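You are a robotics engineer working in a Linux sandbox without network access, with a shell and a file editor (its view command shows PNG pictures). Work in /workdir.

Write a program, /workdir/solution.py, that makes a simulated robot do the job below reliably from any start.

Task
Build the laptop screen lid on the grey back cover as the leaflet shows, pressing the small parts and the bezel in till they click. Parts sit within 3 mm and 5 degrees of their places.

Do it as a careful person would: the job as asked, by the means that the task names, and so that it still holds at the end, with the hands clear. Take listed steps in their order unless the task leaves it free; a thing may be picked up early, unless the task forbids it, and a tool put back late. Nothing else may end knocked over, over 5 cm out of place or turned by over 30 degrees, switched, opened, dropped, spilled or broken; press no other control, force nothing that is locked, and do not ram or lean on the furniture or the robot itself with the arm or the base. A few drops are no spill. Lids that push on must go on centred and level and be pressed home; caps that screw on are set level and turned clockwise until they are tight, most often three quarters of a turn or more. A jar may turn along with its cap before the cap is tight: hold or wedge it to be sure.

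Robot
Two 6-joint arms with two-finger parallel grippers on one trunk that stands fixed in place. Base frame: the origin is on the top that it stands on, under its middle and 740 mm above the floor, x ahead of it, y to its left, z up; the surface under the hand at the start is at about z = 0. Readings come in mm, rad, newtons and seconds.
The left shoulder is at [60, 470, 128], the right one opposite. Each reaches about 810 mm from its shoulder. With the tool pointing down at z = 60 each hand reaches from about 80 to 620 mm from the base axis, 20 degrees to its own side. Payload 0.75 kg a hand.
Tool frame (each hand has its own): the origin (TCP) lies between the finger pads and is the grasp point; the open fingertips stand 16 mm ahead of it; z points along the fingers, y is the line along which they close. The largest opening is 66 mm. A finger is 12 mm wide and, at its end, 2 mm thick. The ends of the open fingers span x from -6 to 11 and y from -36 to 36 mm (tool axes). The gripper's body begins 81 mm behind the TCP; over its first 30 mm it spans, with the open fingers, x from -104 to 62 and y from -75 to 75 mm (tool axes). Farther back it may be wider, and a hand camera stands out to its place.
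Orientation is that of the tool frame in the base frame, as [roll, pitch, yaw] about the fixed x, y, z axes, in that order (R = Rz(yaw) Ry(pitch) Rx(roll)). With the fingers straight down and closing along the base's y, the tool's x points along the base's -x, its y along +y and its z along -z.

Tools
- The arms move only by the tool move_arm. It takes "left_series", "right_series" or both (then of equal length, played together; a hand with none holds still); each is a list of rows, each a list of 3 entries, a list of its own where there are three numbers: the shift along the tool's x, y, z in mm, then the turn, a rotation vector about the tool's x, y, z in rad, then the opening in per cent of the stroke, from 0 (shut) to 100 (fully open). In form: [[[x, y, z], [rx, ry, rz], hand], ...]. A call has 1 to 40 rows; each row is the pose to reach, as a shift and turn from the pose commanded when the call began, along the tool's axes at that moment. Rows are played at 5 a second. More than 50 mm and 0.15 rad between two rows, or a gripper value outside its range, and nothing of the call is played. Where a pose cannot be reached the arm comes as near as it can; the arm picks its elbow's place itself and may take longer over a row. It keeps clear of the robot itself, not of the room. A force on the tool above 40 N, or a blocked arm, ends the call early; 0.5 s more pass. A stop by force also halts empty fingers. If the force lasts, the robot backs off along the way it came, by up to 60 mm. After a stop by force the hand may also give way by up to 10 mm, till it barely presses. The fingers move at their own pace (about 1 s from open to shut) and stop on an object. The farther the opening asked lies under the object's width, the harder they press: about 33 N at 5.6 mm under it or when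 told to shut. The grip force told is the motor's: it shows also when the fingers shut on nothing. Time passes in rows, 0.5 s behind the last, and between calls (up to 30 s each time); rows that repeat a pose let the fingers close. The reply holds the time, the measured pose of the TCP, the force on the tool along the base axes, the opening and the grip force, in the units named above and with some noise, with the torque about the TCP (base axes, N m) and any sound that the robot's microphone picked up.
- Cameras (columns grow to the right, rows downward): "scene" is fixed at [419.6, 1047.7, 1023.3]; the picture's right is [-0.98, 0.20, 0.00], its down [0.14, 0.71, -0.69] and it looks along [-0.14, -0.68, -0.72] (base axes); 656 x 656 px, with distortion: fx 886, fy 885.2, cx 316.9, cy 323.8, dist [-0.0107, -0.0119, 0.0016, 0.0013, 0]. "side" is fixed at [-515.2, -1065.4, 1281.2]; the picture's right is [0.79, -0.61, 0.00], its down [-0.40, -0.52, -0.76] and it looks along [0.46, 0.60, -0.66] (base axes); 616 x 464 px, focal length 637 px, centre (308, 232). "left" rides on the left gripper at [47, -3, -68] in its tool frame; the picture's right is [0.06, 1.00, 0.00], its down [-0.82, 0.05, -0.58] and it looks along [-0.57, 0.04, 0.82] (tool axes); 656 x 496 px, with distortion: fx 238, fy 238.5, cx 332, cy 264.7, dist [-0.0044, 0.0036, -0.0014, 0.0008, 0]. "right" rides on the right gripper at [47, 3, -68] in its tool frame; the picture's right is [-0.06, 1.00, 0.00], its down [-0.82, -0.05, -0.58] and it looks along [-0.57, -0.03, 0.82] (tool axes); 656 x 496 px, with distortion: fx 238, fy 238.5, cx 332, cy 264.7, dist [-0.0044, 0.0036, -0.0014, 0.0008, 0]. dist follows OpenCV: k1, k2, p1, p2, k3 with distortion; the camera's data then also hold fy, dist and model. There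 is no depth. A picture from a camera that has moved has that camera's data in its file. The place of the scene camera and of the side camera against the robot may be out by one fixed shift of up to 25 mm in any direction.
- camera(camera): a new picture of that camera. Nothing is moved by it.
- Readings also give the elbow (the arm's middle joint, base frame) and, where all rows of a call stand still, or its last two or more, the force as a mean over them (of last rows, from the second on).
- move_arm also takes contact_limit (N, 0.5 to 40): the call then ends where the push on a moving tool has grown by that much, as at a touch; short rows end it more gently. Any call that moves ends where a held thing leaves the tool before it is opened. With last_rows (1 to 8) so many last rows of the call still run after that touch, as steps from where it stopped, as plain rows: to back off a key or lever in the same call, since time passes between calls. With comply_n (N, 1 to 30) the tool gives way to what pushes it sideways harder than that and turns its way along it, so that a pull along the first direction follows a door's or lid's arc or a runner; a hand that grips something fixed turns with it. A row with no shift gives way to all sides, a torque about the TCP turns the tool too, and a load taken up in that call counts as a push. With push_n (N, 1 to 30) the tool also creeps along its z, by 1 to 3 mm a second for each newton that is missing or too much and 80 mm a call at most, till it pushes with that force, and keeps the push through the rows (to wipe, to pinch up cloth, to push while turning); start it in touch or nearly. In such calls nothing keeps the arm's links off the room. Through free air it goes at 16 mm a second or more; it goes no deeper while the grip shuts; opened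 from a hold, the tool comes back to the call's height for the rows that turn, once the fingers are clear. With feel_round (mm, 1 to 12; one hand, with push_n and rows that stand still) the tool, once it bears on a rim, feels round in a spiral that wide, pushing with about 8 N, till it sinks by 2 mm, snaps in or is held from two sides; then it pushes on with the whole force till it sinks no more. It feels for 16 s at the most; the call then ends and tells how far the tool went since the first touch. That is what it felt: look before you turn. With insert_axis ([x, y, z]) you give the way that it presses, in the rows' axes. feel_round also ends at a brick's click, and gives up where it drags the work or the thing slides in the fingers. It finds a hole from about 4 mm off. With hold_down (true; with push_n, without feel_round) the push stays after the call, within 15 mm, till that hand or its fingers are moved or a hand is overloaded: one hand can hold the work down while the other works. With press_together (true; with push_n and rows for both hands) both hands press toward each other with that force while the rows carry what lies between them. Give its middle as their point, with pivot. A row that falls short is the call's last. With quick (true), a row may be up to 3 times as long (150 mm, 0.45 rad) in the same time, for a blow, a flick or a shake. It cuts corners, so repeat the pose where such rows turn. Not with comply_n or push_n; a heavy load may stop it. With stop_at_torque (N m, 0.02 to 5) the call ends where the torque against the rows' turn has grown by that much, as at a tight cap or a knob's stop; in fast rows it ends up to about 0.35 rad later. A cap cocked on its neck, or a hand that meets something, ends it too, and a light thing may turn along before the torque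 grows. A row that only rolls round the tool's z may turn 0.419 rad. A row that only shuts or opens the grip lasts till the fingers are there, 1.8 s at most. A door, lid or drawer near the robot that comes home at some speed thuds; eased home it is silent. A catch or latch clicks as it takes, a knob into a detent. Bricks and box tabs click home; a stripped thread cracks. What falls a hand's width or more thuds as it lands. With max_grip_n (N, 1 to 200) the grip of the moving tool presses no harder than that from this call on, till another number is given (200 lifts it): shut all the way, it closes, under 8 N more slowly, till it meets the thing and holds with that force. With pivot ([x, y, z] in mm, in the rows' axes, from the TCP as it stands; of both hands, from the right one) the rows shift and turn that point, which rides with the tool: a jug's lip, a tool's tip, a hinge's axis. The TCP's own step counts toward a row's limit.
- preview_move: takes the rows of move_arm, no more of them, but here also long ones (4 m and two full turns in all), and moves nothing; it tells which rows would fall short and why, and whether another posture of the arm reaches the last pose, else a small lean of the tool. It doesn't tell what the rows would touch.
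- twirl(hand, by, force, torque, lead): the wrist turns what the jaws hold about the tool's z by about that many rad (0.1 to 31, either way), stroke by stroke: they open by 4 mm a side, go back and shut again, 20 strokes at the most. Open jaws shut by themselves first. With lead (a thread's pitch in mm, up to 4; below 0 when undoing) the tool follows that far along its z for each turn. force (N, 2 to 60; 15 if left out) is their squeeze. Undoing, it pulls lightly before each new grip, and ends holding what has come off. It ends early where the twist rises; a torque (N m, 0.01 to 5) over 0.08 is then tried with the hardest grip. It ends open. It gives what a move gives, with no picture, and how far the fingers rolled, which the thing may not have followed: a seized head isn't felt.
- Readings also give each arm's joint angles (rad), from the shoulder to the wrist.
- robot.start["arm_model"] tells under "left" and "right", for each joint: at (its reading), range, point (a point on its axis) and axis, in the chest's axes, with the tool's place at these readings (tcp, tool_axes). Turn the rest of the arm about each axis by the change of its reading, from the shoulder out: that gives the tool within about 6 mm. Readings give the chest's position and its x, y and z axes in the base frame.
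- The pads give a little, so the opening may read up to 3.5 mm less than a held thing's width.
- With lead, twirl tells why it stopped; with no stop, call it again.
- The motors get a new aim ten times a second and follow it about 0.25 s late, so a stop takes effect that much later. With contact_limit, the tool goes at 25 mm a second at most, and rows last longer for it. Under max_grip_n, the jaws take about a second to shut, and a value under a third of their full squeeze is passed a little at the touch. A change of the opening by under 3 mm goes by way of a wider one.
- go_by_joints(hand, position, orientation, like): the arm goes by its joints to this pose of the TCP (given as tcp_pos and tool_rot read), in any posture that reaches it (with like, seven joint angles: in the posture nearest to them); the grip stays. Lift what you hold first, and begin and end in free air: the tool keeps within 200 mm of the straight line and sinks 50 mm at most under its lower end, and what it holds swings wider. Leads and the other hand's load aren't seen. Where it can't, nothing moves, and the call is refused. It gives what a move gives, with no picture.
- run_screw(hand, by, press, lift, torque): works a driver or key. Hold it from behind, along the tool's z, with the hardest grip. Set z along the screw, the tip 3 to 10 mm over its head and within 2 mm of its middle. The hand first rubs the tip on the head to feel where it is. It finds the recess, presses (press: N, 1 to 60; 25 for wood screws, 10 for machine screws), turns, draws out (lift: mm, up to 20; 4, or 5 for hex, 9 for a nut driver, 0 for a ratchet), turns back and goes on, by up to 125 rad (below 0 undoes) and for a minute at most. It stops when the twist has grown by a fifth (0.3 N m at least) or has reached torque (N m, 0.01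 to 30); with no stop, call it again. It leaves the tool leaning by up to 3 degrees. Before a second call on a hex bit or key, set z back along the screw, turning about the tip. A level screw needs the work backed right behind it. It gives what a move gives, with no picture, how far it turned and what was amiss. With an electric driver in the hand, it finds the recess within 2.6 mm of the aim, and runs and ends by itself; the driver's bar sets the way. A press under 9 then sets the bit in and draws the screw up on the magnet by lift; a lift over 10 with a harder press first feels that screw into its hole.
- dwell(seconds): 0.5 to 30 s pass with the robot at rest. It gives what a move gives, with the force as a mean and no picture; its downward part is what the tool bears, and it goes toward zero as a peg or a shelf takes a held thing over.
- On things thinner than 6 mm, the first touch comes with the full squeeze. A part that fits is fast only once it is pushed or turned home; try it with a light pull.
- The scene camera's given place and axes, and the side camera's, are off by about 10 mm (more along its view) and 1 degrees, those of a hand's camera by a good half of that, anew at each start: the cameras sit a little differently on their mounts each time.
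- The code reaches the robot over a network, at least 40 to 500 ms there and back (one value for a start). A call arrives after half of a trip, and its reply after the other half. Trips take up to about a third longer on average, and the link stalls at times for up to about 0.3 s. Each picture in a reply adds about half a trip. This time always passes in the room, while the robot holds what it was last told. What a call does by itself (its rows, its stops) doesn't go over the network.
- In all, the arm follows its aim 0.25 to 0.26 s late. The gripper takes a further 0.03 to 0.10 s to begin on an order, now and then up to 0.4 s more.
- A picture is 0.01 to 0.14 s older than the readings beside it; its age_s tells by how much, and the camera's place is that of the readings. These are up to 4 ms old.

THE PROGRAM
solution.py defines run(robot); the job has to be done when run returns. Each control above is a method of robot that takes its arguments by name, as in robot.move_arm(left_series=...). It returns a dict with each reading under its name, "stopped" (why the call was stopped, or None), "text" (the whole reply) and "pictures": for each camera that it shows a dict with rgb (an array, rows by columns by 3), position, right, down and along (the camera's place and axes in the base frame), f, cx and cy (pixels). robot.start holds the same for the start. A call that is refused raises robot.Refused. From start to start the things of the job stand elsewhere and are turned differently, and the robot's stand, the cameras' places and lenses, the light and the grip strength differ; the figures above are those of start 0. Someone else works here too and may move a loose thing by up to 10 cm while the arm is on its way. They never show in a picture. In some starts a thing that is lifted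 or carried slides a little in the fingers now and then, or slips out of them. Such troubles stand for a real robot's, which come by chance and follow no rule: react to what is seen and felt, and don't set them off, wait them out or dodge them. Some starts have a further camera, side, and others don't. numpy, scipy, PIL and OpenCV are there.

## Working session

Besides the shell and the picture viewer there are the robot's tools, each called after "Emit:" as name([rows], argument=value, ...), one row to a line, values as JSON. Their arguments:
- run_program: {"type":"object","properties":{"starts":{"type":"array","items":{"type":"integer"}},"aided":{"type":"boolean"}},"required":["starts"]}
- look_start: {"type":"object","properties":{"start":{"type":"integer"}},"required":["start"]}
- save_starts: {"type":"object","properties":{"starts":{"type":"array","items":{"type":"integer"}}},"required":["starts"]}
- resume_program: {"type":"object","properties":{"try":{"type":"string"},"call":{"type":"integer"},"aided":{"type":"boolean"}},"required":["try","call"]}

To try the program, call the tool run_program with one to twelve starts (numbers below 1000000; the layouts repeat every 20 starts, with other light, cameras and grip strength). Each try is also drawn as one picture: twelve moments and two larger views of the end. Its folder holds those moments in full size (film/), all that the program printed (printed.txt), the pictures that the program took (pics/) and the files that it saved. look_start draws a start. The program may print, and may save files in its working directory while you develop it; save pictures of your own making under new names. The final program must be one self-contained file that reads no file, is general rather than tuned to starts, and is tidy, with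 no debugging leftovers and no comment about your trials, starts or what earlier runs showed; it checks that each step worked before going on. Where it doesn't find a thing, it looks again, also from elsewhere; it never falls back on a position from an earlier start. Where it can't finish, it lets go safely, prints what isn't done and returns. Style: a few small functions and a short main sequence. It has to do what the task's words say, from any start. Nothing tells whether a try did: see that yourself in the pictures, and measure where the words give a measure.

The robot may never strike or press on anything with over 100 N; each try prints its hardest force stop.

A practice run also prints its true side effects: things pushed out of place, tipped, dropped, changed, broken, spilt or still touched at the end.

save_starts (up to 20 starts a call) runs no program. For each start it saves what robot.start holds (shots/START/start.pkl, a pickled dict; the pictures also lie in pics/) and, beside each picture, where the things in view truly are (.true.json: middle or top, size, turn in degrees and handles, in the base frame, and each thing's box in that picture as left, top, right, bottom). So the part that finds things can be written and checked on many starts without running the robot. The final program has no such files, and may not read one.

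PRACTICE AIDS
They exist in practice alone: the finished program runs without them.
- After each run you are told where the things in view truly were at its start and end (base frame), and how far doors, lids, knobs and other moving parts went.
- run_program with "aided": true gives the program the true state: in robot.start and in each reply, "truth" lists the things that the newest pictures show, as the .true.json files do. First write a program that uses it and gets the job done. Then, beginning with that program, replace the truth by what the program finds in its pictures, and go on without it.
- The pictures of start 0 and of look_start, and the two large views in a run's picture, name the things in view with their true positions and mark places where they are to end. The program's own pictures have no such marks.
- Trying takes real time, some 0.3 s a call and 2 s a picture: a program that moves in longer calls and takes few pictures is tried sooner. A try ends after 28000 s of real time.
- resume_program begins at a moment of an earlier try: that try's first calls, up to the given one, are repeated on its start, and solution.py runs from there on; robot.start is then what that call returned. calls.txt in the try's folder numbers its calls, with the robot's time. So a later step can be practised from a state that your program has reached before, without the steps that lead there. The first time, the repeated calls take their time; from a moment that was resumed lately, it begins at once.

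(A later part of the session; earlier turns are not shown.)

Emit:
run_program(starts=[80,81,82,83,84,85,86,88,91,94,97,98], aided=true)

```text
start 80: the program ran to its end; ended at 1119 s after 620 calls; force stops 0; side effects: none; picture: runs/022_start80/film.png
truly, at the start (base frame, mm): new display panel middle [352.0, 73.0, 25.0], turned 7.0 degrees; left lid hinge middle [387.0, 324.0, 5.0], turned -4.0 degrees; hinge cap middle [130.0, 186.0, 4.0], turned -77.0 degrees; copper aerial middle [143.0, 117.0, 3.0], turned 63.0 degrees; white wire clip middle [258.0, -132.0, 3.0], turned -44.0 degrees; right lid hinge middle [518.0, -50.0, 5.0], turned 0.0 degrees; hinge cap middle [353.0, -167.0, 4.0], turned -88.0 degrees; copper aerial middle [169.0, -87.0, 3.0], turned -110.0 degrees; white wire clip middle [227.0, 137.0, 3.0], turned 168.0 degrees; green webcam board middle [363.0, 474.0, 3.0], turned 136.0 degrees; pink microphone middle [162.0, -187.0, 3.0], turned -168.0 degrees; gold lid catch middle [213.0, -172.0, 3.0], turned 37.0 degrees; new black bezel middle [375.0, -306.0, 17.0], turned 1.0 degrees; red bumper middle [141.0, 331.0, 4.0], turned -64.0 degrees; red bumper middle [489.0, -171.0, 4.0], turned -65.0 degrees; grey back cover middle [363.0, 50.0, 11.0], turned -90.0 degrees
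truly, at the end (base frame, mm): new display panel middle [366.0, 50.0, 23.0], turned -90.0 degrees; left lid hinge middle [309.0, 166.0, 14.0], turned -91.0 degrees; hinge cap middle [253.0, 163.0, 16.0], turned -91.0 degrees; copper aerial middle [453.0, -36.0, 12.0], turned 90.0 degrees; white wire clip middle [273.0, -4.0, 12.0], turned -90.0 degrees; right lid hinge middle [307.0, -66.0, 14.0], turned -91.0 degrees; hinge cap middle [252.0, -61.0, 16.0], turned -90.0 degrees; copper aerial middle [455.0, 134.0, 12.0], turned 90.0 degrees; white wire clip middle [274.0, 106.0, 12.0], turned 89.0 degrees; green webcam board middle [454.0, 49.0, 12.0], turned 89.0 degrees; pink microphone middle [454.0, 95.0, 12.0], turned -91.0 degrees; gold lid catch middle [454.0, 3.0, 12.0], turned 90.0 degrees; new black bezel middle [363.0, 50.0, 14.0], turned -91.0 degrees; red bumper middle [455.0, 175.0, 18.0], turned -91.0 degrees; red bumper middle [451.0, -77.0, 18.0], turned 90.0 degrees; thumb nut middle [388.0, 782.0, 63.0], turned -90.0 degrees
the right hinge is not in the fingers as it should be
the right arm was stopped: stopped in row 2 (right hand): the held thing left the tool; the commanded pose is now the measured one
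the right arm was stopped: stopped in row 9 (right hand): the held thing left the tool; the commanded pose is now the measured one
the right arm was stopped: stopped in row 39 (right hand): the held thing left the tool; the commanded pose is now the measured one

start 81: the program ran to its end; ended at 1146 s after 577 calls; force stops 0; side effects: none; picture: runs/022_start81/film.png
truly, at the start (base frame, mm): new display panel middle [312.0, 199.0, 26.0], turned 104.0 degrees; left lid hinge middle [518.0, 51.0, 5.0], turned -180.0 degrees; hinge cap middle [90.0, 27.0, 4.0], turned -48.0 degrees; copper aerial middle [182.0, -108.0, 3.0], turned -94.0 degrees; white wire clip middle [201.0, -33.0, 3.0], turned 65.0 degrees; right lid hinge middle [396.0, -496.0, 5.0], turned -178.0 degrees; hinge cap middle [109.0, -193.0, 4.0], turned 139.0 degrees; copper aerial middle [524.0, -282.0, 3.0], turned -80.0 degrees; white wire clip middle [142.0, 61.0, 3.0], turned -39.0 degrees; green webcam board middle [486.0, 215.0, 3.0], turned 42.0 degrees; pink microphone middle [150.0, -342.0, 3.0], turned 122.0 degrees; gold lid catch middle [195.0, -198.0, 3.0], turned -16.0 degrees; new black bezel middle [378.0, -415.0, 17.0], turned 0.0 degrees; red bumper middle [392.0, 425.0, 4.0], turned 2.0 degrees; red bumper middle [424.0, -386.0, 4.0], turned 148.0 degrees; grey back cover middle [363.0, -50.0, 11.0], turned -90.0 degrees
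truly, at the end (base frame, mm): new display panel middle [367.0, -50.0, 23.0], turned -90.0 degrees; left lid hinge middle [309.0, 66.0, 14.0], turned -91.0 degrees; hinge cap middle [253.0, 63.0, 16.0], turned -91.0 degrees; copper aerial middle [454.0, -136.0, 12.0], turned 89.0 degrees; white wire clip middle [274.0, -104.0, 12.0], turned 90.0 degrees; right lid hinge middle [308.0, -165.0, 14.0], turned -90.0 degrees; hinge cap middle [252.0, -161.0, 16.0], turned 90.0 degrees; copper aerial middle [455.0, 34.0, 12.0], turned -91.0 degrees; white wire clip middle [274.0, 6.0, 12.0], turned 89.0 degrees; green webcam board middle [454.0, -51.0, 12.0], turned -90.0 degrees; new black bezel middle [363.0, -50.0, 14.0], turned -90.0 degrees; red bumper middle [454.0, 76.0, 18.0], turned 90.0 degrees; red bumper middle [452.0, -176.0, 18.0], turned 90.0 degrees; red brace middle [388.0, 750.0, 52.0], turned -90.0 degrees; drive caddy middle [388.0, 750.0, 43.0], turned -90.0 degrees; blue air duct middle [411.0, 750.0, 27.0], turned -90.0 degrees
the left hinge is not in the fingers as it should be
the left arm was stopped: stopped in row 1 (left hand): the held thing left the tool; the commanded pose is now the measured one
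the right arm was stopped: out of reach
the microphone is not where it was seen
the right arm was stopped: out of reach
the panel is no longer between the fingers

start 82: the program ran to its end; ended at 964 s after 527 calls; force stops 0; side effects: none; picture: runs/022_start82/film.png
truly, at the start (base frame, mm): new display panel middle [264.0, 301.0, 23.0], turned 108.0 degrees; left lid hinge middle [517.0, 90.0, 5.0], turned 180.0 degrees; hinge cap middle [197.0, -195.0, 4.0], turned 159.0 degrees; copper aerial middle [373.0, 145.0, 3.0], turned -170.0 degrees; white wire clip middle [146.0, 67.0, 3.0], turned -79.0 degrees; right lid hinge middle [518.0, -150.0, 5.0], turned 0.0 degrees; hinge cap middle [398.0, -287.0, 4.0], turned 15.0 degrees; copper aerial middle [327.0, -278.0, 3.0], turned 7.0 degrees; white wire clip middle [116.0, -206.0, 3.0], turned 63.0 degrees; green webcam board middle [83.0, -13.0, 3.0], turned 32.0 degrees; pink microphone middle [61.0, -120.0, 3.0], turned -20.0 degrees; gold lid catch middle [233.0, -242.0, 3.0], turned 40.0 degrees; new black bezel middle [376.0, -417.0, 17.0], turned 1.0 degrees; red bumper middle [222.0, -95.0, 4.0], turned 87.0 degrees; red bumper middle [393.0, -445.0, 4.0], turned -54.0 degrees; grey back cover middle [363.0, -50.0, 11.0], turned -90.0 degrees
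truly, at the end (base frame, mm): new display panel middle [367.0, -50.0, 23.0], turned -90.0 degrees; left lid hinge middle [309.0, 66.0, 14.0], turned -90.0 degrees; hinge cap middle [253.0, 62.0, 16.0], turned -90.0 degrees; white wire clip middle [275.0, 5.0, 12.0], turned -90.0 degrees; right lid hinge middle [309.0, -165.0, 14.0], turned -89.0 degrees; hinge cap middle [253.0, -162.0, 16.0], turned -90.0 degrees; copper aerial middle [455.0, -135.0, 12.0], turned -90.0 degrees; white wire clip middle [275.0, -105.0, 12.0], turned -90.0 degrees; green webcam board middle [455.0, -50.0, 12.0], turned 90.0 degrees; pink microphone middle [455.0, -4.0, 12.0], turned -90.0 degrees; new black bezel middle [364.0, -50.0, 14.0], turned -90.0 degrees; red bumper middle [454.0, -175.0, 18.0], turned 90.0 degrees; red bumper middle [453.0, 77.0, 18.0], turned 91.0 degrees; thumb nut middle [388.0, 682.0, 63.0], turned -90.0 degrees; red brace middle [388.0, 750.0, 52.0], turned -90.0 degrees; drive caddy middle [388.0, 750.0, 43.0], turned -90.0 degrees
the webcam does not sit in its seat
the fingers did not get down beside the webcam

start 83: the program ran to its end; ended at 1077 s after 565 calls; force stops 0; side effects: none; picture: runs/022_start83/film.png
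truly, at the start (base frame, mm): new display panel middle [152.0, 114.0, 15.0], turned -85.0 degrees; left lid hinge middle [518.0, 0.0, 5.0], turned -180.0 degrees; hinge cap middle [456.0, 103.0, 4.0], turned 6.0 degrees; copper aerial middle [288.0, 143.0, 3.0], turned 151.0 degrees; white wire clip middle [332.0, 112.0, 3.0], turned 129.0 degrees; right lid hinge middle [518.0, -200.0, 5.0], turned 0.0 degrees; hinge cap middle [188.0, -98.0, 4.0], turned -7.0 degrees; copper aerial middle [385.0, -459.0, 3.0], turned -127.0 degrees; white wire clip middle [516.0, -307.0, 3.0], turned -41.0 degrees; pink microphone middle [284.0, -307.0, 3.0], turned 148.0 degrees; gold lid catch middle [188.0, -285.0, 3.0], turned 40.0 degrees; new black bezel middle [378.0, -465.0, 17.0], turned 0.0 degrees; red bumper middle [375.0, 114.0, 4.0], turned -65.0 degrees; red bumper middle [149.0, -168.0, 4.0], turned 156.0 degrees; grey back cover middle [363.0, -100.0, 11.0], turned -90.0 degrees; screen lid leaflet middle [649.0, -100.0, 133.0], turned -90.0 degrees
truly, at the end (base frame, mm): new display panel middle [367.0, -101.0, 23.0], turned -90.0 degrees; left lid hinge middle [309.0, 15.0, 14.0], turned -90.0 degrees; hinge cap middle [253.0, -213.0, 16.0], turned -90.0 degrees; copper aerial middle [455.0, -16.0, 12.0], turned 90.0 degrees; white wire clip middle [275.0, -156.0, 12.0], turned -90.0 degrees; right lid hinge middle [309.0, -216.0, 14.0], turned -90.0 degrees; hinge cap middle [253.0, 12.0, 16.0], turned -90.0 degrees; copper aerial middle [455.0, -186.0, 12.0], turned 90.0 degrees; white wire clip middle [275.0, -46.0, 12.0], turned -90.0 degrees; pink microphone middle [455.0, -55.0, 12.0], turned -90.0 degrees; gold lid catch middle [455.0, -147.0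, 12.0], turned -90.0 degrees; new black bezel middle [364.0, -101.0, 14.0], turned -90.0 degrees; red bumper middle [453.0, 26.0, 18.0], turned 91.0 degrees; red bumper middle [454.0, -226.0, 18.0], turned 90.0 degrees; thumb nut middle [388.0, 632.0, 63.0], turned -90.0 degrees; red brace middle [388.0, 700.0, 52.0], turned -90.0 degrees
the right arm was stopped: stopped in row 7 (right hand): the held thing left the tool; the commanded pose is now the measured one

start 84: the program ran to its end; ended at 1198 s after 633 calls; force stops 0; side effects: none; picture: runs/022_start84/film.png
truly, at the start (base frame, mm): new display panel middle [290.0, 145.0, 25.0], turned -21.0 degrees; left lid hinge middle [468.0, 100.0, 5.0], turned -180.0 degrees; hinge cap middle [164.0, -45.0, 4.0], turned 70.0 degrees; copper aerial middle [390.0, 225.0, 3.0], turned -54.0 degrees; white wire clip middle [109.0, -112.0, 3.0], turned 18.0 degrees; right lid hinge middle [468.0, -100.0, 5.0], turned 0.0 degrees; hinge cap middle [103.0, 58.0, 4.0], turned -81.0 degrees; copper aerial middle [238.0, -237.0, 3.0], turned 16.0 degrees; white wire clip middle [462.0, -330.0, 3.0], turned -81.0 degrees; green webcam board middle [90.0, 198.0, 3.0], turned -107.0 degrees; pink microphone middle [156.0, -237.0, 3.0], turned -96.0 degrees; gold lid catch middle [360.0, -345.0, 3.0], turned 25.0 degrees; new black bezel middle [328.0, -365.0, 17.0], turned 0.0 degrees; red bumper middle [487.0, 235.0, 4.0], turned 23.0 degrees; red bumper middle [320.0, -247.0, 4.0], turned 121.0 degrees; grey back cover middle [313.0, 0.0, 11.0], turned -90.0 degrees
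truly, at the end (base frame, mm): new display panel middle [317.0, -1.0, 23.0], turned -90.0 degrees; left lid hinge middle [259.0, 115.0, 14.0], turned -90.0 degrees; hinge cap middle [203.0, 111.0, 16.0], turned -90.0 degrees; copper aerial middle [405.0, 85.0, 12.0], turned -90.0 degrees; white wire clip middle [225.0, -56.0, 12.0], turned -90.0 degrees; right lid hinge middle [259.0, -116.0, 14.0], turned -90.0 degrees; hinge cap middle [203.0, -113.0, 16.0], turned -90.0 degrees; copper aerial middle [405.0, -85.0, 12.0], turned -90.0 degrees; white wire clip middle [224.0, 54.0, 12.0], turned -90.0 degrees; green webcam board middle [405.0, 0.0, 12.0], turned 90.0 degrees; pink microphone middle [405.0, 46.0, 12.0], turned 90.0 degrees; gold lid catch middle [405.0, -46.0, 12.0], turned -90.0 degrees; new black bezel middle [314.0, -1.0, 14.0], turned -90.0 degrees; red bumper middle [403.0, 126.0, 18.0], turned -90.0 degrees; red bumper middle [404.0, -126.0, 18.0], turned 90.0 degrees; thumb nut middle [338.0, 732.0, 63.0], turned -90.0 degrees

start 85: the program ran to its end; ended at 964 s after 510 calls; force stops 0; side effects: none; picture: runs/022_start85/film.png
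truly, at the start (base frame, mm): new display panel middle [360.0, 388.0, 22.0], turned 171.0 degrees; left lid hinge middle [468.0, 50.0, 5.0], turned -180.0 degrees; hinge cap middle [134.0, 17.0, 4.0], turned 146.0 degrees; copper aerial middle [192.0, 222.0, 3.0], turned -72.0 degrees; white wire clip middle [170.0, -171.0, 3.0], turned 33.0 degrees; right lid hinge middle [522.0, -368.0, 5.0], turned -97.0 degrees; hinge cap middle [233.0, -249.0, 4.0], turned 41.0 degrees; copper aerial middle [182.0, -270.0, 3.0], turned 77.0 degrees; white wire clip middle [350.0, -264.0, 3.0], turned 142.0 degrees; green webcam board middle [263.0, 179.0, 3.0], turned -43.0 degrees; pink microphone middle [335.0, -366.0, 3.0], turned -87.0 degrees; gold lid catch middle [460.0, -194.0, 3.0], turned 77.0 degrees; new black bezel middle [328.0, -415.0, 17.0], turned 0.0 degrees; red bumper middle [86.0, -17.0, 4.0], turned -33.0 degrees; red bumper middle [419.0, -274.0, 4.0], turned 73.0 degrees; grey back cover middle [313.0, -50.0, 11.0], turned -90.0 degrees
truly, at the end (base frame, mm): new display panel middle [317.0, -50.0, 23.0], turned -90.0 degrees; left lid hinge middle [258.0, 65.0, 14.0], turned -89.0 degrees; hinge cap middle [202.0, 61.0, 16.0], turned 90.0 degrees; copper aerial middle [404.0, 35.0, 12.0], turned 91.0 degrees; white wire clip middle [224.0, -106.0, 12.0], turned -89.0 degrees; right lid hinge middle [259.0, -166.0, 14.0], turned -90.0 degrees; hinge cap middle [203.0, -163.0, 16.0], turned -90.0 degrees; copper aerial middle [405.0, -135.0, 12.0], turned -90.0 degrees; white wire clip middle [224.0, 4.0, 12.0], turned 90.0 degrees; green webcam board middle [404.0, -50.0, 12.0], turned 91.0 degrees; new black bezel middle [313.0, -50.0, 14.0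], turned -90.0 degrees; red bumper middle [403.0, 76.0, 18.0], turned -90.0 degrees; red bumper middle [404.0, -176.0, 18.0], turned -90.0 degrees; thumb nut middle [338.0, 682.0, 63.0], turned -90.0 degrees; red brace middle [338.0, 750.0, 52.0], turned -90.0 degrees; drive caddy middle [338.0, 750.0, 43.0], turned -90.0 degrees

start 86: the program ran to its end; ended at 1132 s after 519 calls; force stops 0; side effects: none; picture: runs/022_start86/film.png
truly, at the start (base frame, mm): new display panel middle [297.0, 242.0, 25.0], turned 61.0 degrees; left lid hinge middle [518.0, 101.0, 5.0], turned -180.0 degrees; hinge cap middle [193.0, 109.0, 4.0], turned 47.0 degrees; copper aerial middle [518.0, -8.0, 3.0], turned -10.0 degrees; white wire clip middle [159.0, 57.0, 3.0], turned -57.0 degrees; right lid hinge middle [518.0, -100.0, 5.0], turned 0.0 degrees; hinge cap middle [247.0, -212.0, 4.0], turned -117.0 degrees; copper aerial middle [344.0, -362.0, 3.0], turned 83.0 degrees; white wire clip middle [171.0, -49.0, 3.0], turned 1.0 degrees; green webcam board middle [514.0, 247.0, 3.0], turned -148.0 degrees; pink microphone middle [403.0, -325.0, 3.0], turned -92.0 degrees; gold lid catch middle [437.0, -219.0, 3.0], turned 103.0 degrees; new black bezel middle [378.0, -365.0, 17.0], turned 0.0 degrees; red bumper middle [126.0, -17.0, 4.0], turned -151.0 degrees; red bumper middle [374.0, -239.0, 4.0], turned -170.0 degrees; grey back cover middle [363.0, 0.0, 11.0], turned -90.0 degrees
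truly, at the end (base frame, mm): new display panel middle [366.0, 1.0, 23.0], turned -90.0 degrees; left lid hinge middle [308.0, 116.0, 14.0], turned -90.0 degrees; hinge cap middle [252.0, 112.0, 16.0], turned -90.0 degrees; copper aerial middle [454.0, 85.0, 12.0], turned -89.0 degrees; white wire clip middle [273.0, 55.0, 12.0], turned -90.0 degrees; right lid hinge middle [308.0, -116.0, 14.0], turned -90.0 degrees; hinge cap middle [252.0, -112.0, 16.0], turned 90.0 degrees; copper aerial middle [454.0, -85.0, 12.0], turned 90.0 degrees; white wire clip middle [274.0, -55.0, 12.0], turned -90.0 degrees; green webcam board middle [454.0, 0.0, 12.0], turned 90.0 degrees; pink microphone middle [454.0, 46.0, 12.0], turned -90.0 degrees; gold lid catch middle [454.0, -46.0, 12.0], turned -90.0 degrees; new black bezel middle [363.0, 0.0, 14.0], turned -90.0 degrees; red bumper middle [452.0, 127.0, 18.0], turned 90.0 degrees; red bumper middle [453.0, -125.0, 18.0], turned 90.0 degrees; thumb nut middle [388.0, 732.0, 63.0], turned -90.0 degrees

start 88: the program ran to its end; ended at 1326 s after 637 calls; force stops 0; side effects: none; picture: runs/022_start88/film.png
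truly, at the start (base frame, mm): new display panel middle [403.0, 396.0, 20.0], turned -85.0 degrees; left lid hinge middle [518.0, 100.0, 5.0], turned -180.0 degrees; hinge cap middle [428.0, 211.0, 4.0], turned -112.0 degrees; copper aerial middle [176.0, 267.0, 3.0], turned 13.0 degrees; white wire clip middle [147.0, 35.0, 3.0], turned -123.0 degrees; right lid hinge middle [518.0, -100.0, 5.0], turned 0.0 degrees; hinge cap middle [345.0, -335.0, 4.0], turned -149.0 degrees; copper aerial middle [119.0, -175.0, 3.0], turned 160.0 degrees; white wire clip middle [341.0, -246.0, 3.0], turned -93.0 degrees; green webcam board middle [212.0, 47.0, 3.0], turned 95.0 degrees; pink microphone middle [396.0, -256.0, 3.0], turned 174.0 degrees; gold lid catch middle [424.0, -201.0, 3.0], turned 154.0 degrees; new black bezel middle [377.0, -382.0, 14.0], turned -2.0 degrees; red bumper middle [276.0, 211.0, 4.0], turned -148.0 degrees; red bumper middle [305.0, -187.0, 4.0], turned 164.0 degrees; grey back cover middle [363.0, 0.0, 11.0], turned -90.0 degrees
truly, at the end (base frame, mm): new display panel middle [367.0, 0.0, 23.0], turned -90.0 degrees; left lid hinge middle [309.0, 116.0, 14.0], turned -90.0 degrees; hinge cap middle [253.0, 113.0, 16.0], turned 90.0 degrees; copper aerial middle [455.0, 85.0, 12.0], turned -90.0 degrees; white wire clip middle [275.0, 56.0, 12.0], turned -90.0 degrees; right lid hinge middle [308.0, -115.0, 14.0], turned -90.0 degrees; hinge cap middle [252.0, -111.0, 16.0], turned 90.0 degrees; copper aerial middle [454.0, -85.0, 12.0], turned -91.0 degrees; white wire clip middle [274.0, -54.0, 12.0], turned 90.0 degrees; green webcam board middle [454.0, 0.0, 12.0], turned 90.0 degrees; pink microphone middle [455.0, 46.0, 12.0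], turned -91.0 degrees; new black bezel middle [365.0, 1.0, 14.0], turned -90.0 degrees; red bumper middle [456.0, 126.0, 20.0], turned 90.0 degrees; red bumper middle [455.0, -126.0, 20.0], turned 90.0 degrees; red brace middle [388.0, 800.0, 52.0], turned -90.0 degrees; drive caddy middle [388.0, 800.0, 43.0], turned -90.0 degrees
the right arm was stopped: stopped in row 7 (right hand): the held thing left the tool; the commanded pose is now the measured one
the bezel did not click

start 91: the program ran to its end; ended at 1438 s after 606 calls; force stops 0; side effects: none; picture: runs/022_start91/film.png
truly, at the start (base frame, mm): new display panel middle [330.0, 192.0, 26.0], turned -43.0 degrees; left lid hinge middle [468.0, 151.0, 5.0], turned -180.0 degrees; hinge cap middle [93.0, 39.0, 4.0], turned -150.0 degrees; copper aerial middle [315.0, 337.0, 3.0], turned -50.0 degrees; right lid hinge middle [468.0, -50.0, 5.0], turned 0.0 degrees; hinge cap middle [303.0, -155.0, 4.0], turned -122.0 degrees; copper aerial middle [441.0, -215.0, 3.0], turned -119.0 degrees; white wire clip middle [264.0, -179.0, 3.0], turned -46.0 degrees; green webcam board middle [80.0, 183.0, 3.0], turned -20.0 degrees; pink microphone middle [412.0, -158.0, 3.0], turned 12.0 degrees; gold lid catch middle [117.0, -213.0, 3.0], turned -79.0 degrees; new black bezel middle [328.0, -315.0, 17.0], turned 0.0 degrees; red bumper middle [147.0, -50.0, 4.0], turned 107.0 degrees; red bumper middle [202.0, -194.0, 4.0], turned 80.0 degrees; grey back cover middle [313.0, 50.0, 11.0], turned -90.0 degrees; screen lid leaflet middle [601.0, 34.0, 133.0], turned -90.0 degrees
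truly, at the end (base frame, mm): new display panel middle [316.0, 50.0, 23.0], turned -91.0 degrees; left lid hinge middle [260.0, 165.0, 14.0], turned -91.0 degrees; hinge cap middle [204.0, 163.0, 16.0], turned 89.0 degrees; copper aerial middle [405.0, 135.0, 12.0], turned -91.0 degrees; right lid hinge middle [258.0, -65.0, 14.0], turned -90.0 degrees; hinge cap middle [202.0, -61.0, 16.0], turned 90.0 degrees; white wire clip middle [224.0, -4.0, 12.0], turned -90.0 degrees; gold lid catch middle [404.0, 4.0, 12.0], turned 89.0 degrees; new black bezel middle [313.0, 50.0, 14.0], turned -90.0 degrees; red bumper middle [404.0, 176.0, 18.0], turned 90.0 degrees; red bumper middle [402.0, -76.0, 18.0], turned -90.0 degrees; thumb nut middle [338.0, 782.0, 63.0], turned -90.0 degrees; red brace middle [338.0, 850.0, 52.0], turned -90.0 degrees; drive caddy middle [338.0, 850.0, 43.0], turned -90.0 degrees; blue air duct middle [360.0, 850.0, 27.0], turned -90.0 degrees; open computer case middle [338.0, 850.0, 32.0], turned -90.0 degrees

start 94: the program ran to its end; ended at 1016 s after 525 calls; force stops 0; side effects: none; picture: runs/022_start94/film.png
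truly, at the start (base frame, mm): new display panel middle [364.0, -11.0, 27.0], turned 46.0 degrees; left lid hinge middle [518.0, 0.0, 5.0], turned -180.0 degrees; hinge cap middle [183.0, 148.0, 4.0], turned -40.0 degrees; copper aerial middle [417.0, 309.0, 3.0], turned 74.0 degrees; white wire clip middle [210.0, 44.0, 3.0], turned -75.0 degrees; right lid hinge middle [518.0, -200.0, 5.0], turned 0.0 degrees; hinge cap middle [184.0, -109.0, 4.0], turned -81.0 degrees; copper aerial middle [181.0, -221.0, 3.0], turned -104.0 degrees; white wire clip middle [449.0, -312.0, 3.0], turned -107.0 degrees; green webcam board middle [141.0, 48.0, 3.0], turned 59.0 degrees; pink microphone middle [213.0, -269.0, 3.0], turned 35.0 degrees; gold lid catch middle [380.0, -317.0, 3.0], turned -86.0 degrees; new black bezel middle [378.0, -465.0, 17.0], turned 0.0 degrees; red bumper middle [364.0, 237.0, 4.0], turned 117.0 degrees; red bumper middle [553.0, -371.0, 4.0], turned -143.0 degrees; grey back cover middle [363.0, -100.0, 11.0], turned -90.0 degrees
truly, at the end (base frame, mm): new display panel middle [366.0, -100.0, 23.0], turned -90.0 degrees; left lid hinge middle [309.0, 15.0, 14.0], turned -90.0 degrees; hinge cap middle [253.0, -213.0, 16.0], turned -90.0 degrees; right lid hinge middle [309.0, -216.0, 14.0], turned -90.0 degrees; hinge cap middle [253.0, 11.0, 16.0], turned -90.0 degrees; green webcam board middle [454.0, -100.0, 12.0], turned -90.0 degrees; new black bezel middle [363.0, -100.0, 14.0], turned -90.0 degrees; red bumper middle [453.0, 26.0, 18.0], turned 90.0 degrees; red bumper middle [454.0, -226.0, 18.0], turned 90.0 degrees; thumb nut middle [388.0, 632.0, 63.0], turned -90.0 degrees; red brace middle [388.0, 700.0, 52.0], turned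 -90.0 degrees; drive caddy middle [388.0, 700.0, 43.0], turned -90.0 degrees; blue air duct middle [411.0, 700.0, 27.0], turned -90.0 degrees; open computer case middle [388.0, 700.0, 32.0], turned -90.0 degrees; thumb nut middle [388.0, 768.0, 63.0], turned -90.0 degrees; grey back cover middle [363.0, -100.0, 11.0], turned -90.0 degrees

start 97: the program ran to its end; ended at 3082 s after 1509 calls; force stops 0; side effects: none; picture: runs/022_start97/film.png
truly, at the start (base frame, mm): new display panel middle [321.0, 230.0, 26.0], turned -156.0 degrees; left lid hinge middle [468.0, 151.0, 5.0], turned -180.0 degrees; hinge cap middle [277.0, 472.0, 4.0], turned -49.0 degrees; copper aerial middle [118.0, -16.0, 3.0], turned 132.0 degrees; white wire clip middle [132.0, 37.0, 3.0], turned 114.0 degrees; right lid hinge middle [544.0, -263.0, 5.0], turned -102.0 degrees; hinge cap middle [312.0, -405.0, 4.0], turned -1.0 degrees; copper aerial middle [302.0, -158.0, 3.0], turned -10.0 degrees; white wire clip middle [459.0, -114.0, 3.0], turned -145.0 degrees; green webcam board middle [361.0, 321.0, 3.0], turned -82.0 degrees; pink microphone middle [81.0, -72.0, 3.0], turned 148.0 degrees; gold lid catch middle [166.0, 11.0, 3.0], turned -148.0 degrees; new black bezel middle [328.0, -315.0, 17.0], turned 0.0 degrees; red bumper middle [137.0, 107.0, 4.0], turned 35.0 degrees; red bumper middle [163.0, -32.0, 4.0], turned 3.0 degrees; grey back cover middle [313.0, 50.0, 11.0], turned -90.0 degrees
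truly, at the end (base frame, mm): new display panel middle [294.0, 609.0, 11.0], turned 150.0 degrees; left lid hinge middle [259.0, 166.0, 14.0], turned -90.0 degrees; hinge cap middle [277.0, 472.0, 4.0], turned -49.0 degrees; copper aerial middle [405.0, 136.0, 12.0], turned 90.0 degrees; white wire clip middle [225.0, 105.0, 14.0], turned 90.0 degrees; right lid hinge middle [259.0, -65.0, 14.0], turned -89.0 degrees; hinge cap middle [312.0, -405.0, 4.0], turned -1.0 degrees; copper aerial middle [405.0, -34.0, 12.0], turned 90.0 degrees; white wire clip middle [225.0, -4.0, 12.0], turned -90.0 degrees; green webcam board middle [405.0, 51.0, 12.0], turned -90.0 degrees; pink microphone middle [405.0, 97.0, 12.0], turned 90.0 degrees; gold lid catch middle [405.0, 5.0, 12.0], turned 90.0 degrees; new black bezel middle [373.0, -325.0, 16.0], turned 30.0 degrees; red bumper middle [137.0, 107.0, 4.0], turned 35.0 degrees; red bumper middle [163.0, -32.0, 4.0], turned 3.0 degrees; thumb nut middle [338.0, 782.0, 63.0], turned -90.0 degrees
the left arm was stopped: stopped in row 1 (left hand): the held thing left the tool; the commanded pose is now the measured one
the clip is not in the fingers as it should be
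the clip is not where it was seen
no clip was found
no clip was found
no clip was found
no clip was found
no clip was found
no clip was found
no clip was found
no clip was found
no clip was found
the clip is not in the fingers as it should be
no clip was found
no clip was found
no clip was found
not fitted: clip, panel, bezel, cap, cap, bumper, bumper

start 98: the program ran to its end; ended at 1033 s after 518 calls; force stops 0; side effects: none; picture: runs/022_start98/film.png
truly, at the start (base frame, mm): new display panel middle [355.0, 73.0, 26.0], turned 15.0 degrees; left lid hinge middle [518.0, 100.0, 5.0], turned -180.0 degrees; hinge cap middle [303.0, 224.0, 4.0], turned 166.0 degrees; copper aerial middle [104.0, -15.0, 3.0], turned -134.0 degrees; white wire clip middle [107.0, 34.0, 3.0], turned -28.0 degrees; right lid hinge middle [455.0, -226.0, 5.0], turned -85.0 degrees; hinge cap middle [249.0, -235.0, 4.0], turned -14.0 degrees; copper aerial middle [347.0, -191.0, 3.0], turned 122.0 degrees; white wire clip middle [391.0, -347.0, 3.0], turned 17.0 degrees; green webcam board middle [428.0, 234.0, 3.0], turned 169.0 degrees; pink microphone middle [226.0, -68.0, 3.0], turned -33.0 degrees; gold lid catch middle [500.0, -330.0, 3.0], turned 25.0 degrees; new black bezel middle [378.0, -365.0, 17.0], turned 0.0 degrees; red bumper middle [174.0, 173.0, 4.0], turned 42.0 degrees; red bumper middle [196.0, -131.0, 4.0], turned 90.0 degrees; grey back cover middle [363.0, 0.0, 11.0], turned -90.0 degrees
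truly, at the end (base frame, mm): new display panel middle [367.0, 0.0, 23.0], turned -90.0 degrees; left lid hinge middle [309.0, 116.0, 14.0], turned -90.0 degrees; hinge cap middle [253.0, 112.0, 16.0], turned 90.0 degrees; copper aerial middle [455.0, 85.0, 12.0], turned -90.0 degrees; white wire clip middle [274.0, 55.0, 12.0], turned 90.0 degrees; right lid hinge middle [309.0, -116.0, 14.0], turned -90.0 degrees; hinge cap middle [253.0, -112.0, 16.0], turned -90.0 degrees; copper aerial middle [454.0, -85.0, 12.0], turned -90.0 degrees; white wire clip middle [274.0, -55.0, 12.0], turned 90.0 degrees; green webcam board middle [455.0, 0.0, 12.0], turned 90.0 degrees; pink microphone middle [455.0, 46.0, 12.0], turned -90.0 degrees; gold lid catch middle [455.0, -46.0, 12.0], turned -91.0 degrees; new black bezel middle [363.0, 0.0, 14.0], turned -90.0 degrees; red bumper middle [453.0, 126.0, 18.0], turned -90.0 degrees; red bumper middle [453.0, -126.0, 18.0], turned 90.0 degrees; thumb nut middle [388.0, 732.0, 63.0], turned -90.0 degrees
```

```bash
cd /workdir; cat dev/f.sh dev/k.sh dev/snd.sh; grep -n "PRINT\|=====" runs/022_start97/out.txt | head -30
```

```text
#!/bin/bash
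# f.sh RUN from_call to_call [extra exclude regex]
awk -v a=$2 -v b=$3 '{c=substr($1,2)+0; if (c>=a && c<=b) print}' /workdir/runs/$1/out.txt | grep -vE "${4:-NOTHING}" | sed -E 's/cover \[array\((.*)\)\]/\1/; s/cover \[\]//; s/ +/ /g; s/\[ /[/g; s/ \]/]/g; s/\. / /g; s/\.\]/]/g; s/ [0-9]+s\]/]/; s/\[0., 0\]$//; s/\(the readings are from after the stop\); the commanded pose is now the measured one//' | cut -c1-200
#!/bin/bash
# k.sh RUN kind nth ncalls [exclude]
a=$(grep "===== $2" runs/$1/out.txt | sed -n ${3}p | sed 's/\[//; s/ .*//'); dev/f.sh $1 $a $((a+$4)) "${5:-loose|fix|travel|large|see|miss|width|at grasp}" | cut -c1-${6:-140}
#!/bin/bash
for r in /workdir/runs/$1_start${2:-*}; do echo -n "${r##*start}: "; grep -E "=====|heard|poke|press |TOUCH|PRINT" $r/out.txt | sed -E 's/.*===== (left |right )?(...).*/|\2/; s/.*heard: ([a-z, ]*).*/<\1>/; s/.*poke \[[^]]*\] ([0-9.]+).*/k\1/; s/.*press ([0-9.]+).*/p\1/; s/.*TOUCH.*//; s/.*PRINT.*/!/; s/snap/S/g; s/pop/P/g' | tr -d '\n' | sed 's/k3k7k10k13/K/g; s/k0k3k6k10/K/g' | cut -c1-520; echo; done
162:[60 143s] ===== left hinge
213:[101 257s] ===== right hinge
263:[152 343s] ===== aerial
298:[180 392s] ===== aerial
332:[211 454s] ===== microphone
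365:[240 502s] ===== webcam
410:[273 568s] ===== catch
445:[304 626s] ===== clip
465:[316 647s] PRINT the left arm was stopped: stopped in row 1 (left hand): the held thing left the tool; the commanded pose is now the measured one
498:[349 699s] ===== clip
507:[356 715s] PRINT the clip is not in the fingers as it should be
667:[497 1002s] PRINT the clip is not where it was seen
765:[579 1170s] PRINT no clip was found
849:[655 1322s] PRINT no clip was found
933:[731 1475s] PRINT no clip was found
1017:[807 1632s] PRINT no clip was found
1101:[883 1789s] PRINT no clip was found
1185:[959 1944s] PRINT no clip was found
1269:[1035 2101s] PRINT no clip was found
1353:[1111 2262s] PRINT no clip was found
1437:[1187 2420s] PRINT no clip was found
1531:[1276 2606s] PRINT the clip is not in the fingers as it should be
1615:[1356 2762s] PRINT no clip was found
1699:[1432 2917s] PRINT no clip was found
1783:[1508 3072s] PRINT no clip was found
1785:[1509 3082s] PRINT not fitted: clip, panel, bezel, cap, cap, bumper, bumper
```

```bash
cd /workdir && dev/snd.sh 022 88 | cut -c1-1500; grep -n "PRINT\|=====" runs/022_start88/out.txt | tail -12
```

```text
88: |hin<S>p0|hin<S>p0|aerp0p2<S>k0|aerp0p2<S>k0|micp0p2p0p2<S>k0|webp0p2<S>k0|catp0p2k0<S>k3|cli<S>p0|cli<S>p0|panp0p3|bez!p0p3KKKK!p0p3k3k7<S>k10|cap<S>p0|capp0<S>p2|bump0p3<S>k0|bump0p3k0<S>k3

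325:[210 506s] ===== webcam
364:[249 574s] ===== catch
401:[285 646s] ===== clip
430:[308 688s] ===== clip
460:[330 734s] ===== panel
494:[357 785s] ===== bezel
508:[368 818s] PRINT the right arm was stopped: stopped in row 7 (right hand): the held thing left the tool; the commanded pose is now the measured one
589:[445 972s] PRINT the bezel did not click
658:[503 1070s] ===== cap
691:[541 1133s] ===== cap
720:[569 1189s] ===== bumper
757:[600 1253s] ===== bumper
```

```bash
cd /workdir && dev/f.sh 022_start97 304 365 "travel" | cut -c1-220
```

```text
[304] TRUE catch [92 -46 9 0 0 180] tilt 0 [9.0, 16.0] est-true [-0.6 -0.1 0.7] 
[304] ===== clip
[304] == move clip left 0.0 grasp [0 0 3.6 0 0 -90] from [134.9 36.2 -0 0 0 21.9] to [225.5 103.9 9 0 0 1.1]
[306] fix left 306 0.51/156 [0.2 1 -0.4 0.4 0.2 -0.1]
[306] see bezel 306 0.80/235 [-1 -0.7 1.9 -0.3 0.2 -0] [-1.2 -378.2 13 -3.8 -1.5 119.9]
[306] loose [306] bezel -1,-378 5.6~2; bumper -151,-83 3.3~2; bumper -177,57 3.1~1; cap -34,422 1.3~2; clip -181,-14 1.7~1; clip 144,-166 1.3~3; clip 103,-469 1.0~308; long bar -71,-366 2.1; panel -18
[306] see clip 306 0.59/22 [0.1 -0 -0 0 0 1.1] [-181 -14.2 -0.2 0 0 23.3]
[309] fix left 309 0.44/62 [-0.7 1.1 -0.2 0.3 0.1 -0.1]
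[309] see clip 309 0.63/33 [-0.5 1.5 0.1 -0 -0 0.8] [-181.4 -12.7 -0.1 -0 0 24.2]
[309] at grasp [-0.1 -0.5 -0.5 0 0.1 1] bias [-0.1 2.2 -0.6 1.1 -0.8 -1.7]
[310] width 11.1
[312] fix left 312 0.55/99 [-0.2 1.7 -0.3 0.1 -0.1 -0]
[312] see clip 312 0.67/18 [-0.4 1 -0 0 0 0] [-180.5 -14.2 27 -0.6 -0.1 23.1]
[312] TRUE clip [-180 -14 27 0 0 -157] tilt 0 [27.0, 34.0] est-true [-0.5 -0.2 -0] 
[314] fix left 314 0.63/353 [-0.7 0.1 -0.5 0.2 -0.2 0.2]
[314] see clip 314 0.25/7 [-0 -0.2 0 0 0 0] [-90 56.6 32.4 0.4 -0.1 0.4]
[314] see clip 314 0.25/7 [-0 -0.2 0 0 0 0] [-90 56.6 32.4 0.4 -0.1 0.4]
[314] TRUE clip [-89 57 34 0 0 180] tilt 1 [34.0, 40.0] est-true [-1 -0.4 -1.6] 
[316] TEXT stopped in row 1 (left hand): the held thing left the tool; the commanded pose is now the measured one
[316] PRINT the left arm was stopped: stopped in row 1 (left hand): the held thing left the tool; the commanded pose is now the measured one
[318] == move clip right 1.2 grasp [0 0 3.6 0 0 -90] from [462.4 -112.2 -0.2 -0 -0 124.2] to [227.7 -6 9 0 0 -178.9]
[321] fix right 321 0.55/360 [-0 -0.9 -0.6 0.5 0.3 -0.3]
[321] loose [321] bezel -1,-378 5.6~2; bumper -151,-83 3.3~2; bumper -177,57 3.1~1; cap -34,422 1.3~2; clip 145,-164 1.3~1; clip 103,-469 1.0~308; long bar -71,-366 2.1; panel -18,561 7.1~2; short bar
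[321] see clip 321 0.81/39 [-0 0.1 0 0 -0 2.1] [145.2 -163.7 0 -0 0 124.6]
[326] fix right 326 0.45/171 [-0 -0.9 0.3 0.3 -0.3 -0.5]
[326] see clip 326 0.77/38 [-0.5 0.1 -0 0 -0 -0] [144.8 -163.6 0 -0 0 124.5]
[327] at grasp [0.2 0.5 0.6 -0.2 0.2 -0] bias [0.1 -1.6 7.6 -0.6 -3.7 -0.8]
[328] width 10.9
[330] fix right 330 0.57/327 [-0.4 -1.1 -0.2 0.5 0.1 -0.4]
[330] see clip 330 0.46/11 [-1 -0.6 -0.1 -0 0 -0.1] [145.8 -164.4 29.2 -0.3 0.1 124.5]
[330] see clip 330 0.45/11 [-1.1 -0.7 -0 -0 0 -0.1] [145.6 -164.4 29.2 -0.3 0.1 124.5]
[330] TRUE clip [147 -165 28 0 0 -55] tilt 0 [28.0, 35.0] est-true [-1.2 0.6 1.2] 
[332] fix right 332 0.66/409 [-0.1 0.2 -0.9 -0.2 -0.2 -0.2]
[332] see clip 332 0.51/12 [-0.1 -0.2 -0 -0 0 -0.2] [-90 -56.5 32.9 0.6 0.1 179.7]
[332] TRUE clip [-89 -56 31 0 0 0] tilt 1 [31.0, 38.0] est-true [-0.9 -0.3 1.9] 
[340] fix right 340 0.61/295 [0.2 -0.2 -0.1 -0 -0 0]
[340] miss [-0.8 -0.2 -6.3 -0.1 0.2 0.1]
[340] TRUE clip [-87 -55 15 0 0 0] tilt 0 [15.0, 22.0] est-true [-0.8 0.2 1.8] 
[342] fix right 342 0.60/291 [0.3 -0.1 -0.3 0 -0.1 -0]
[342] miss [-1.1 -1.5 -6.7 -0.4 0.3 0.1]
[342] TRUE clip [-87 -53 15 0 0 0] tilt 0 [15.0, 22.0] est-true [-0.5 -0.5 2.2] 
[343] press 0 [0.2 0.9 2.8 -0.2 -0 -0.1] [-1.4, -2.5, 4.6] 10.9
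[343] TOUCH clip [0.2 0.9 2.8 -0.2 -0 -0.1]
[344] TEXT heard: snap
[344] press 2 [-0.2 0.6 1.6 -0.3 0 -0.1] [-2.0, -5.4, 7.7] 10.9
[349] fix right 349 0.68/573 [-0.7 -1.1 0.1 0.1 0 0.1]
[349] see clip 349 0.84/43 [-0.7 -0.2 0.1 0.6 0.8 0.1] [-88.6 -55 9.7 0 0 180]
[349] SITS clip 0.82 [0 0 0.7 0 0 0]
[349] TRUE clip [-88 -54 9 0 0 0] tilt 0 [9.0, 16.0] est-true [-0.6 -1 0.7] [1., 1]
[349] ===== clip
[349] == move clip right 1.1 grasp [0 0.5 4.3 0 -10 90] from [427.5 -416.4 0 0 -0 176.4] to [225.5 103.9 9 0 0 1.1]
[351] see bezel 351 0.60/140 [1.3 0.6 -1.5 0.3 -0.2 -0.1] [-1.2 -378.2 13 -3.8 -1.5 119.9]
[351] loose [351] bezel -1,-378 5.6~2; bumper -151,-83 3.3~2; bumper -177,57 3.1~1; cap -34,422 1.3~2; clip 103,-469 1.0~307; long bar -71,-366 2.1; panel -18,561 7.1~2; short bar -69,346 1.9; short b
[351] see clip 351 0.54/27 [-2.4 0.2 -0 0 0 2.1] [100.6 -469 0 0 -0 177.4]
[355] see clip 355 0.32/15 [-0.1 -1 0 -0 -0 -0.4] [100.6 -469 0 0 -0 177.4]
[355] at grasp [-0.2 -0.8 0.5 -0.3 0.6 -0] bias [0.1 -1.8 8.5 0 -4.5 -2.7]
[356] width 16.4
[356] PRINT the clip is not in the fingers as it should be
[363] fix left 363 0.72/1085 [-1.1 -1.2 -0.5 0.1 -0.2 0.2]
[363] see bezel 363 0.76/452 [1.4 1.7 -1.4 0.3 -0.2 -0] [0.2 -376.5 11.6 -4.1 -1.6 119.9]
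[363] loose [363] bezel 0,-376 5.6~1; bumper -151,-83 3.3~2; bumper -177,56 3.2~1; cap -34,422 1.3~2; clip 99,-469 1.0~308; long bar -71,-366 2.1; panel -18,561 7.1~2; short bar -69,346 1.9; short bar
[365] fix left 365 0.69/1163 [-1.5 -0.1 -0.7 0.2 -0.4 0.1]
[365] see panel 365 0.81/36 [0.6 0.6 0.1 0 -0 -0] [-17.2 561.6 0.8 0.2 0.4 -120.4]
[365] see bezel 365 0.78/43 [0.6 -0 0.2 -0 -0.1 0] [0.9 -376.5 11.9 -4.2 -1.6 119.9]
[365] loose [365] bezel 1,-376 5.6~1; bumper -151,-82 3.3~1; bumper -177,56 3.2~1; cap -34,422 1.3~2; clip 99,-469 1.0~308; long bar -71,-366 2.1; panel -17,562 7.1~3; short bar -69,346 1.9; short bar
```

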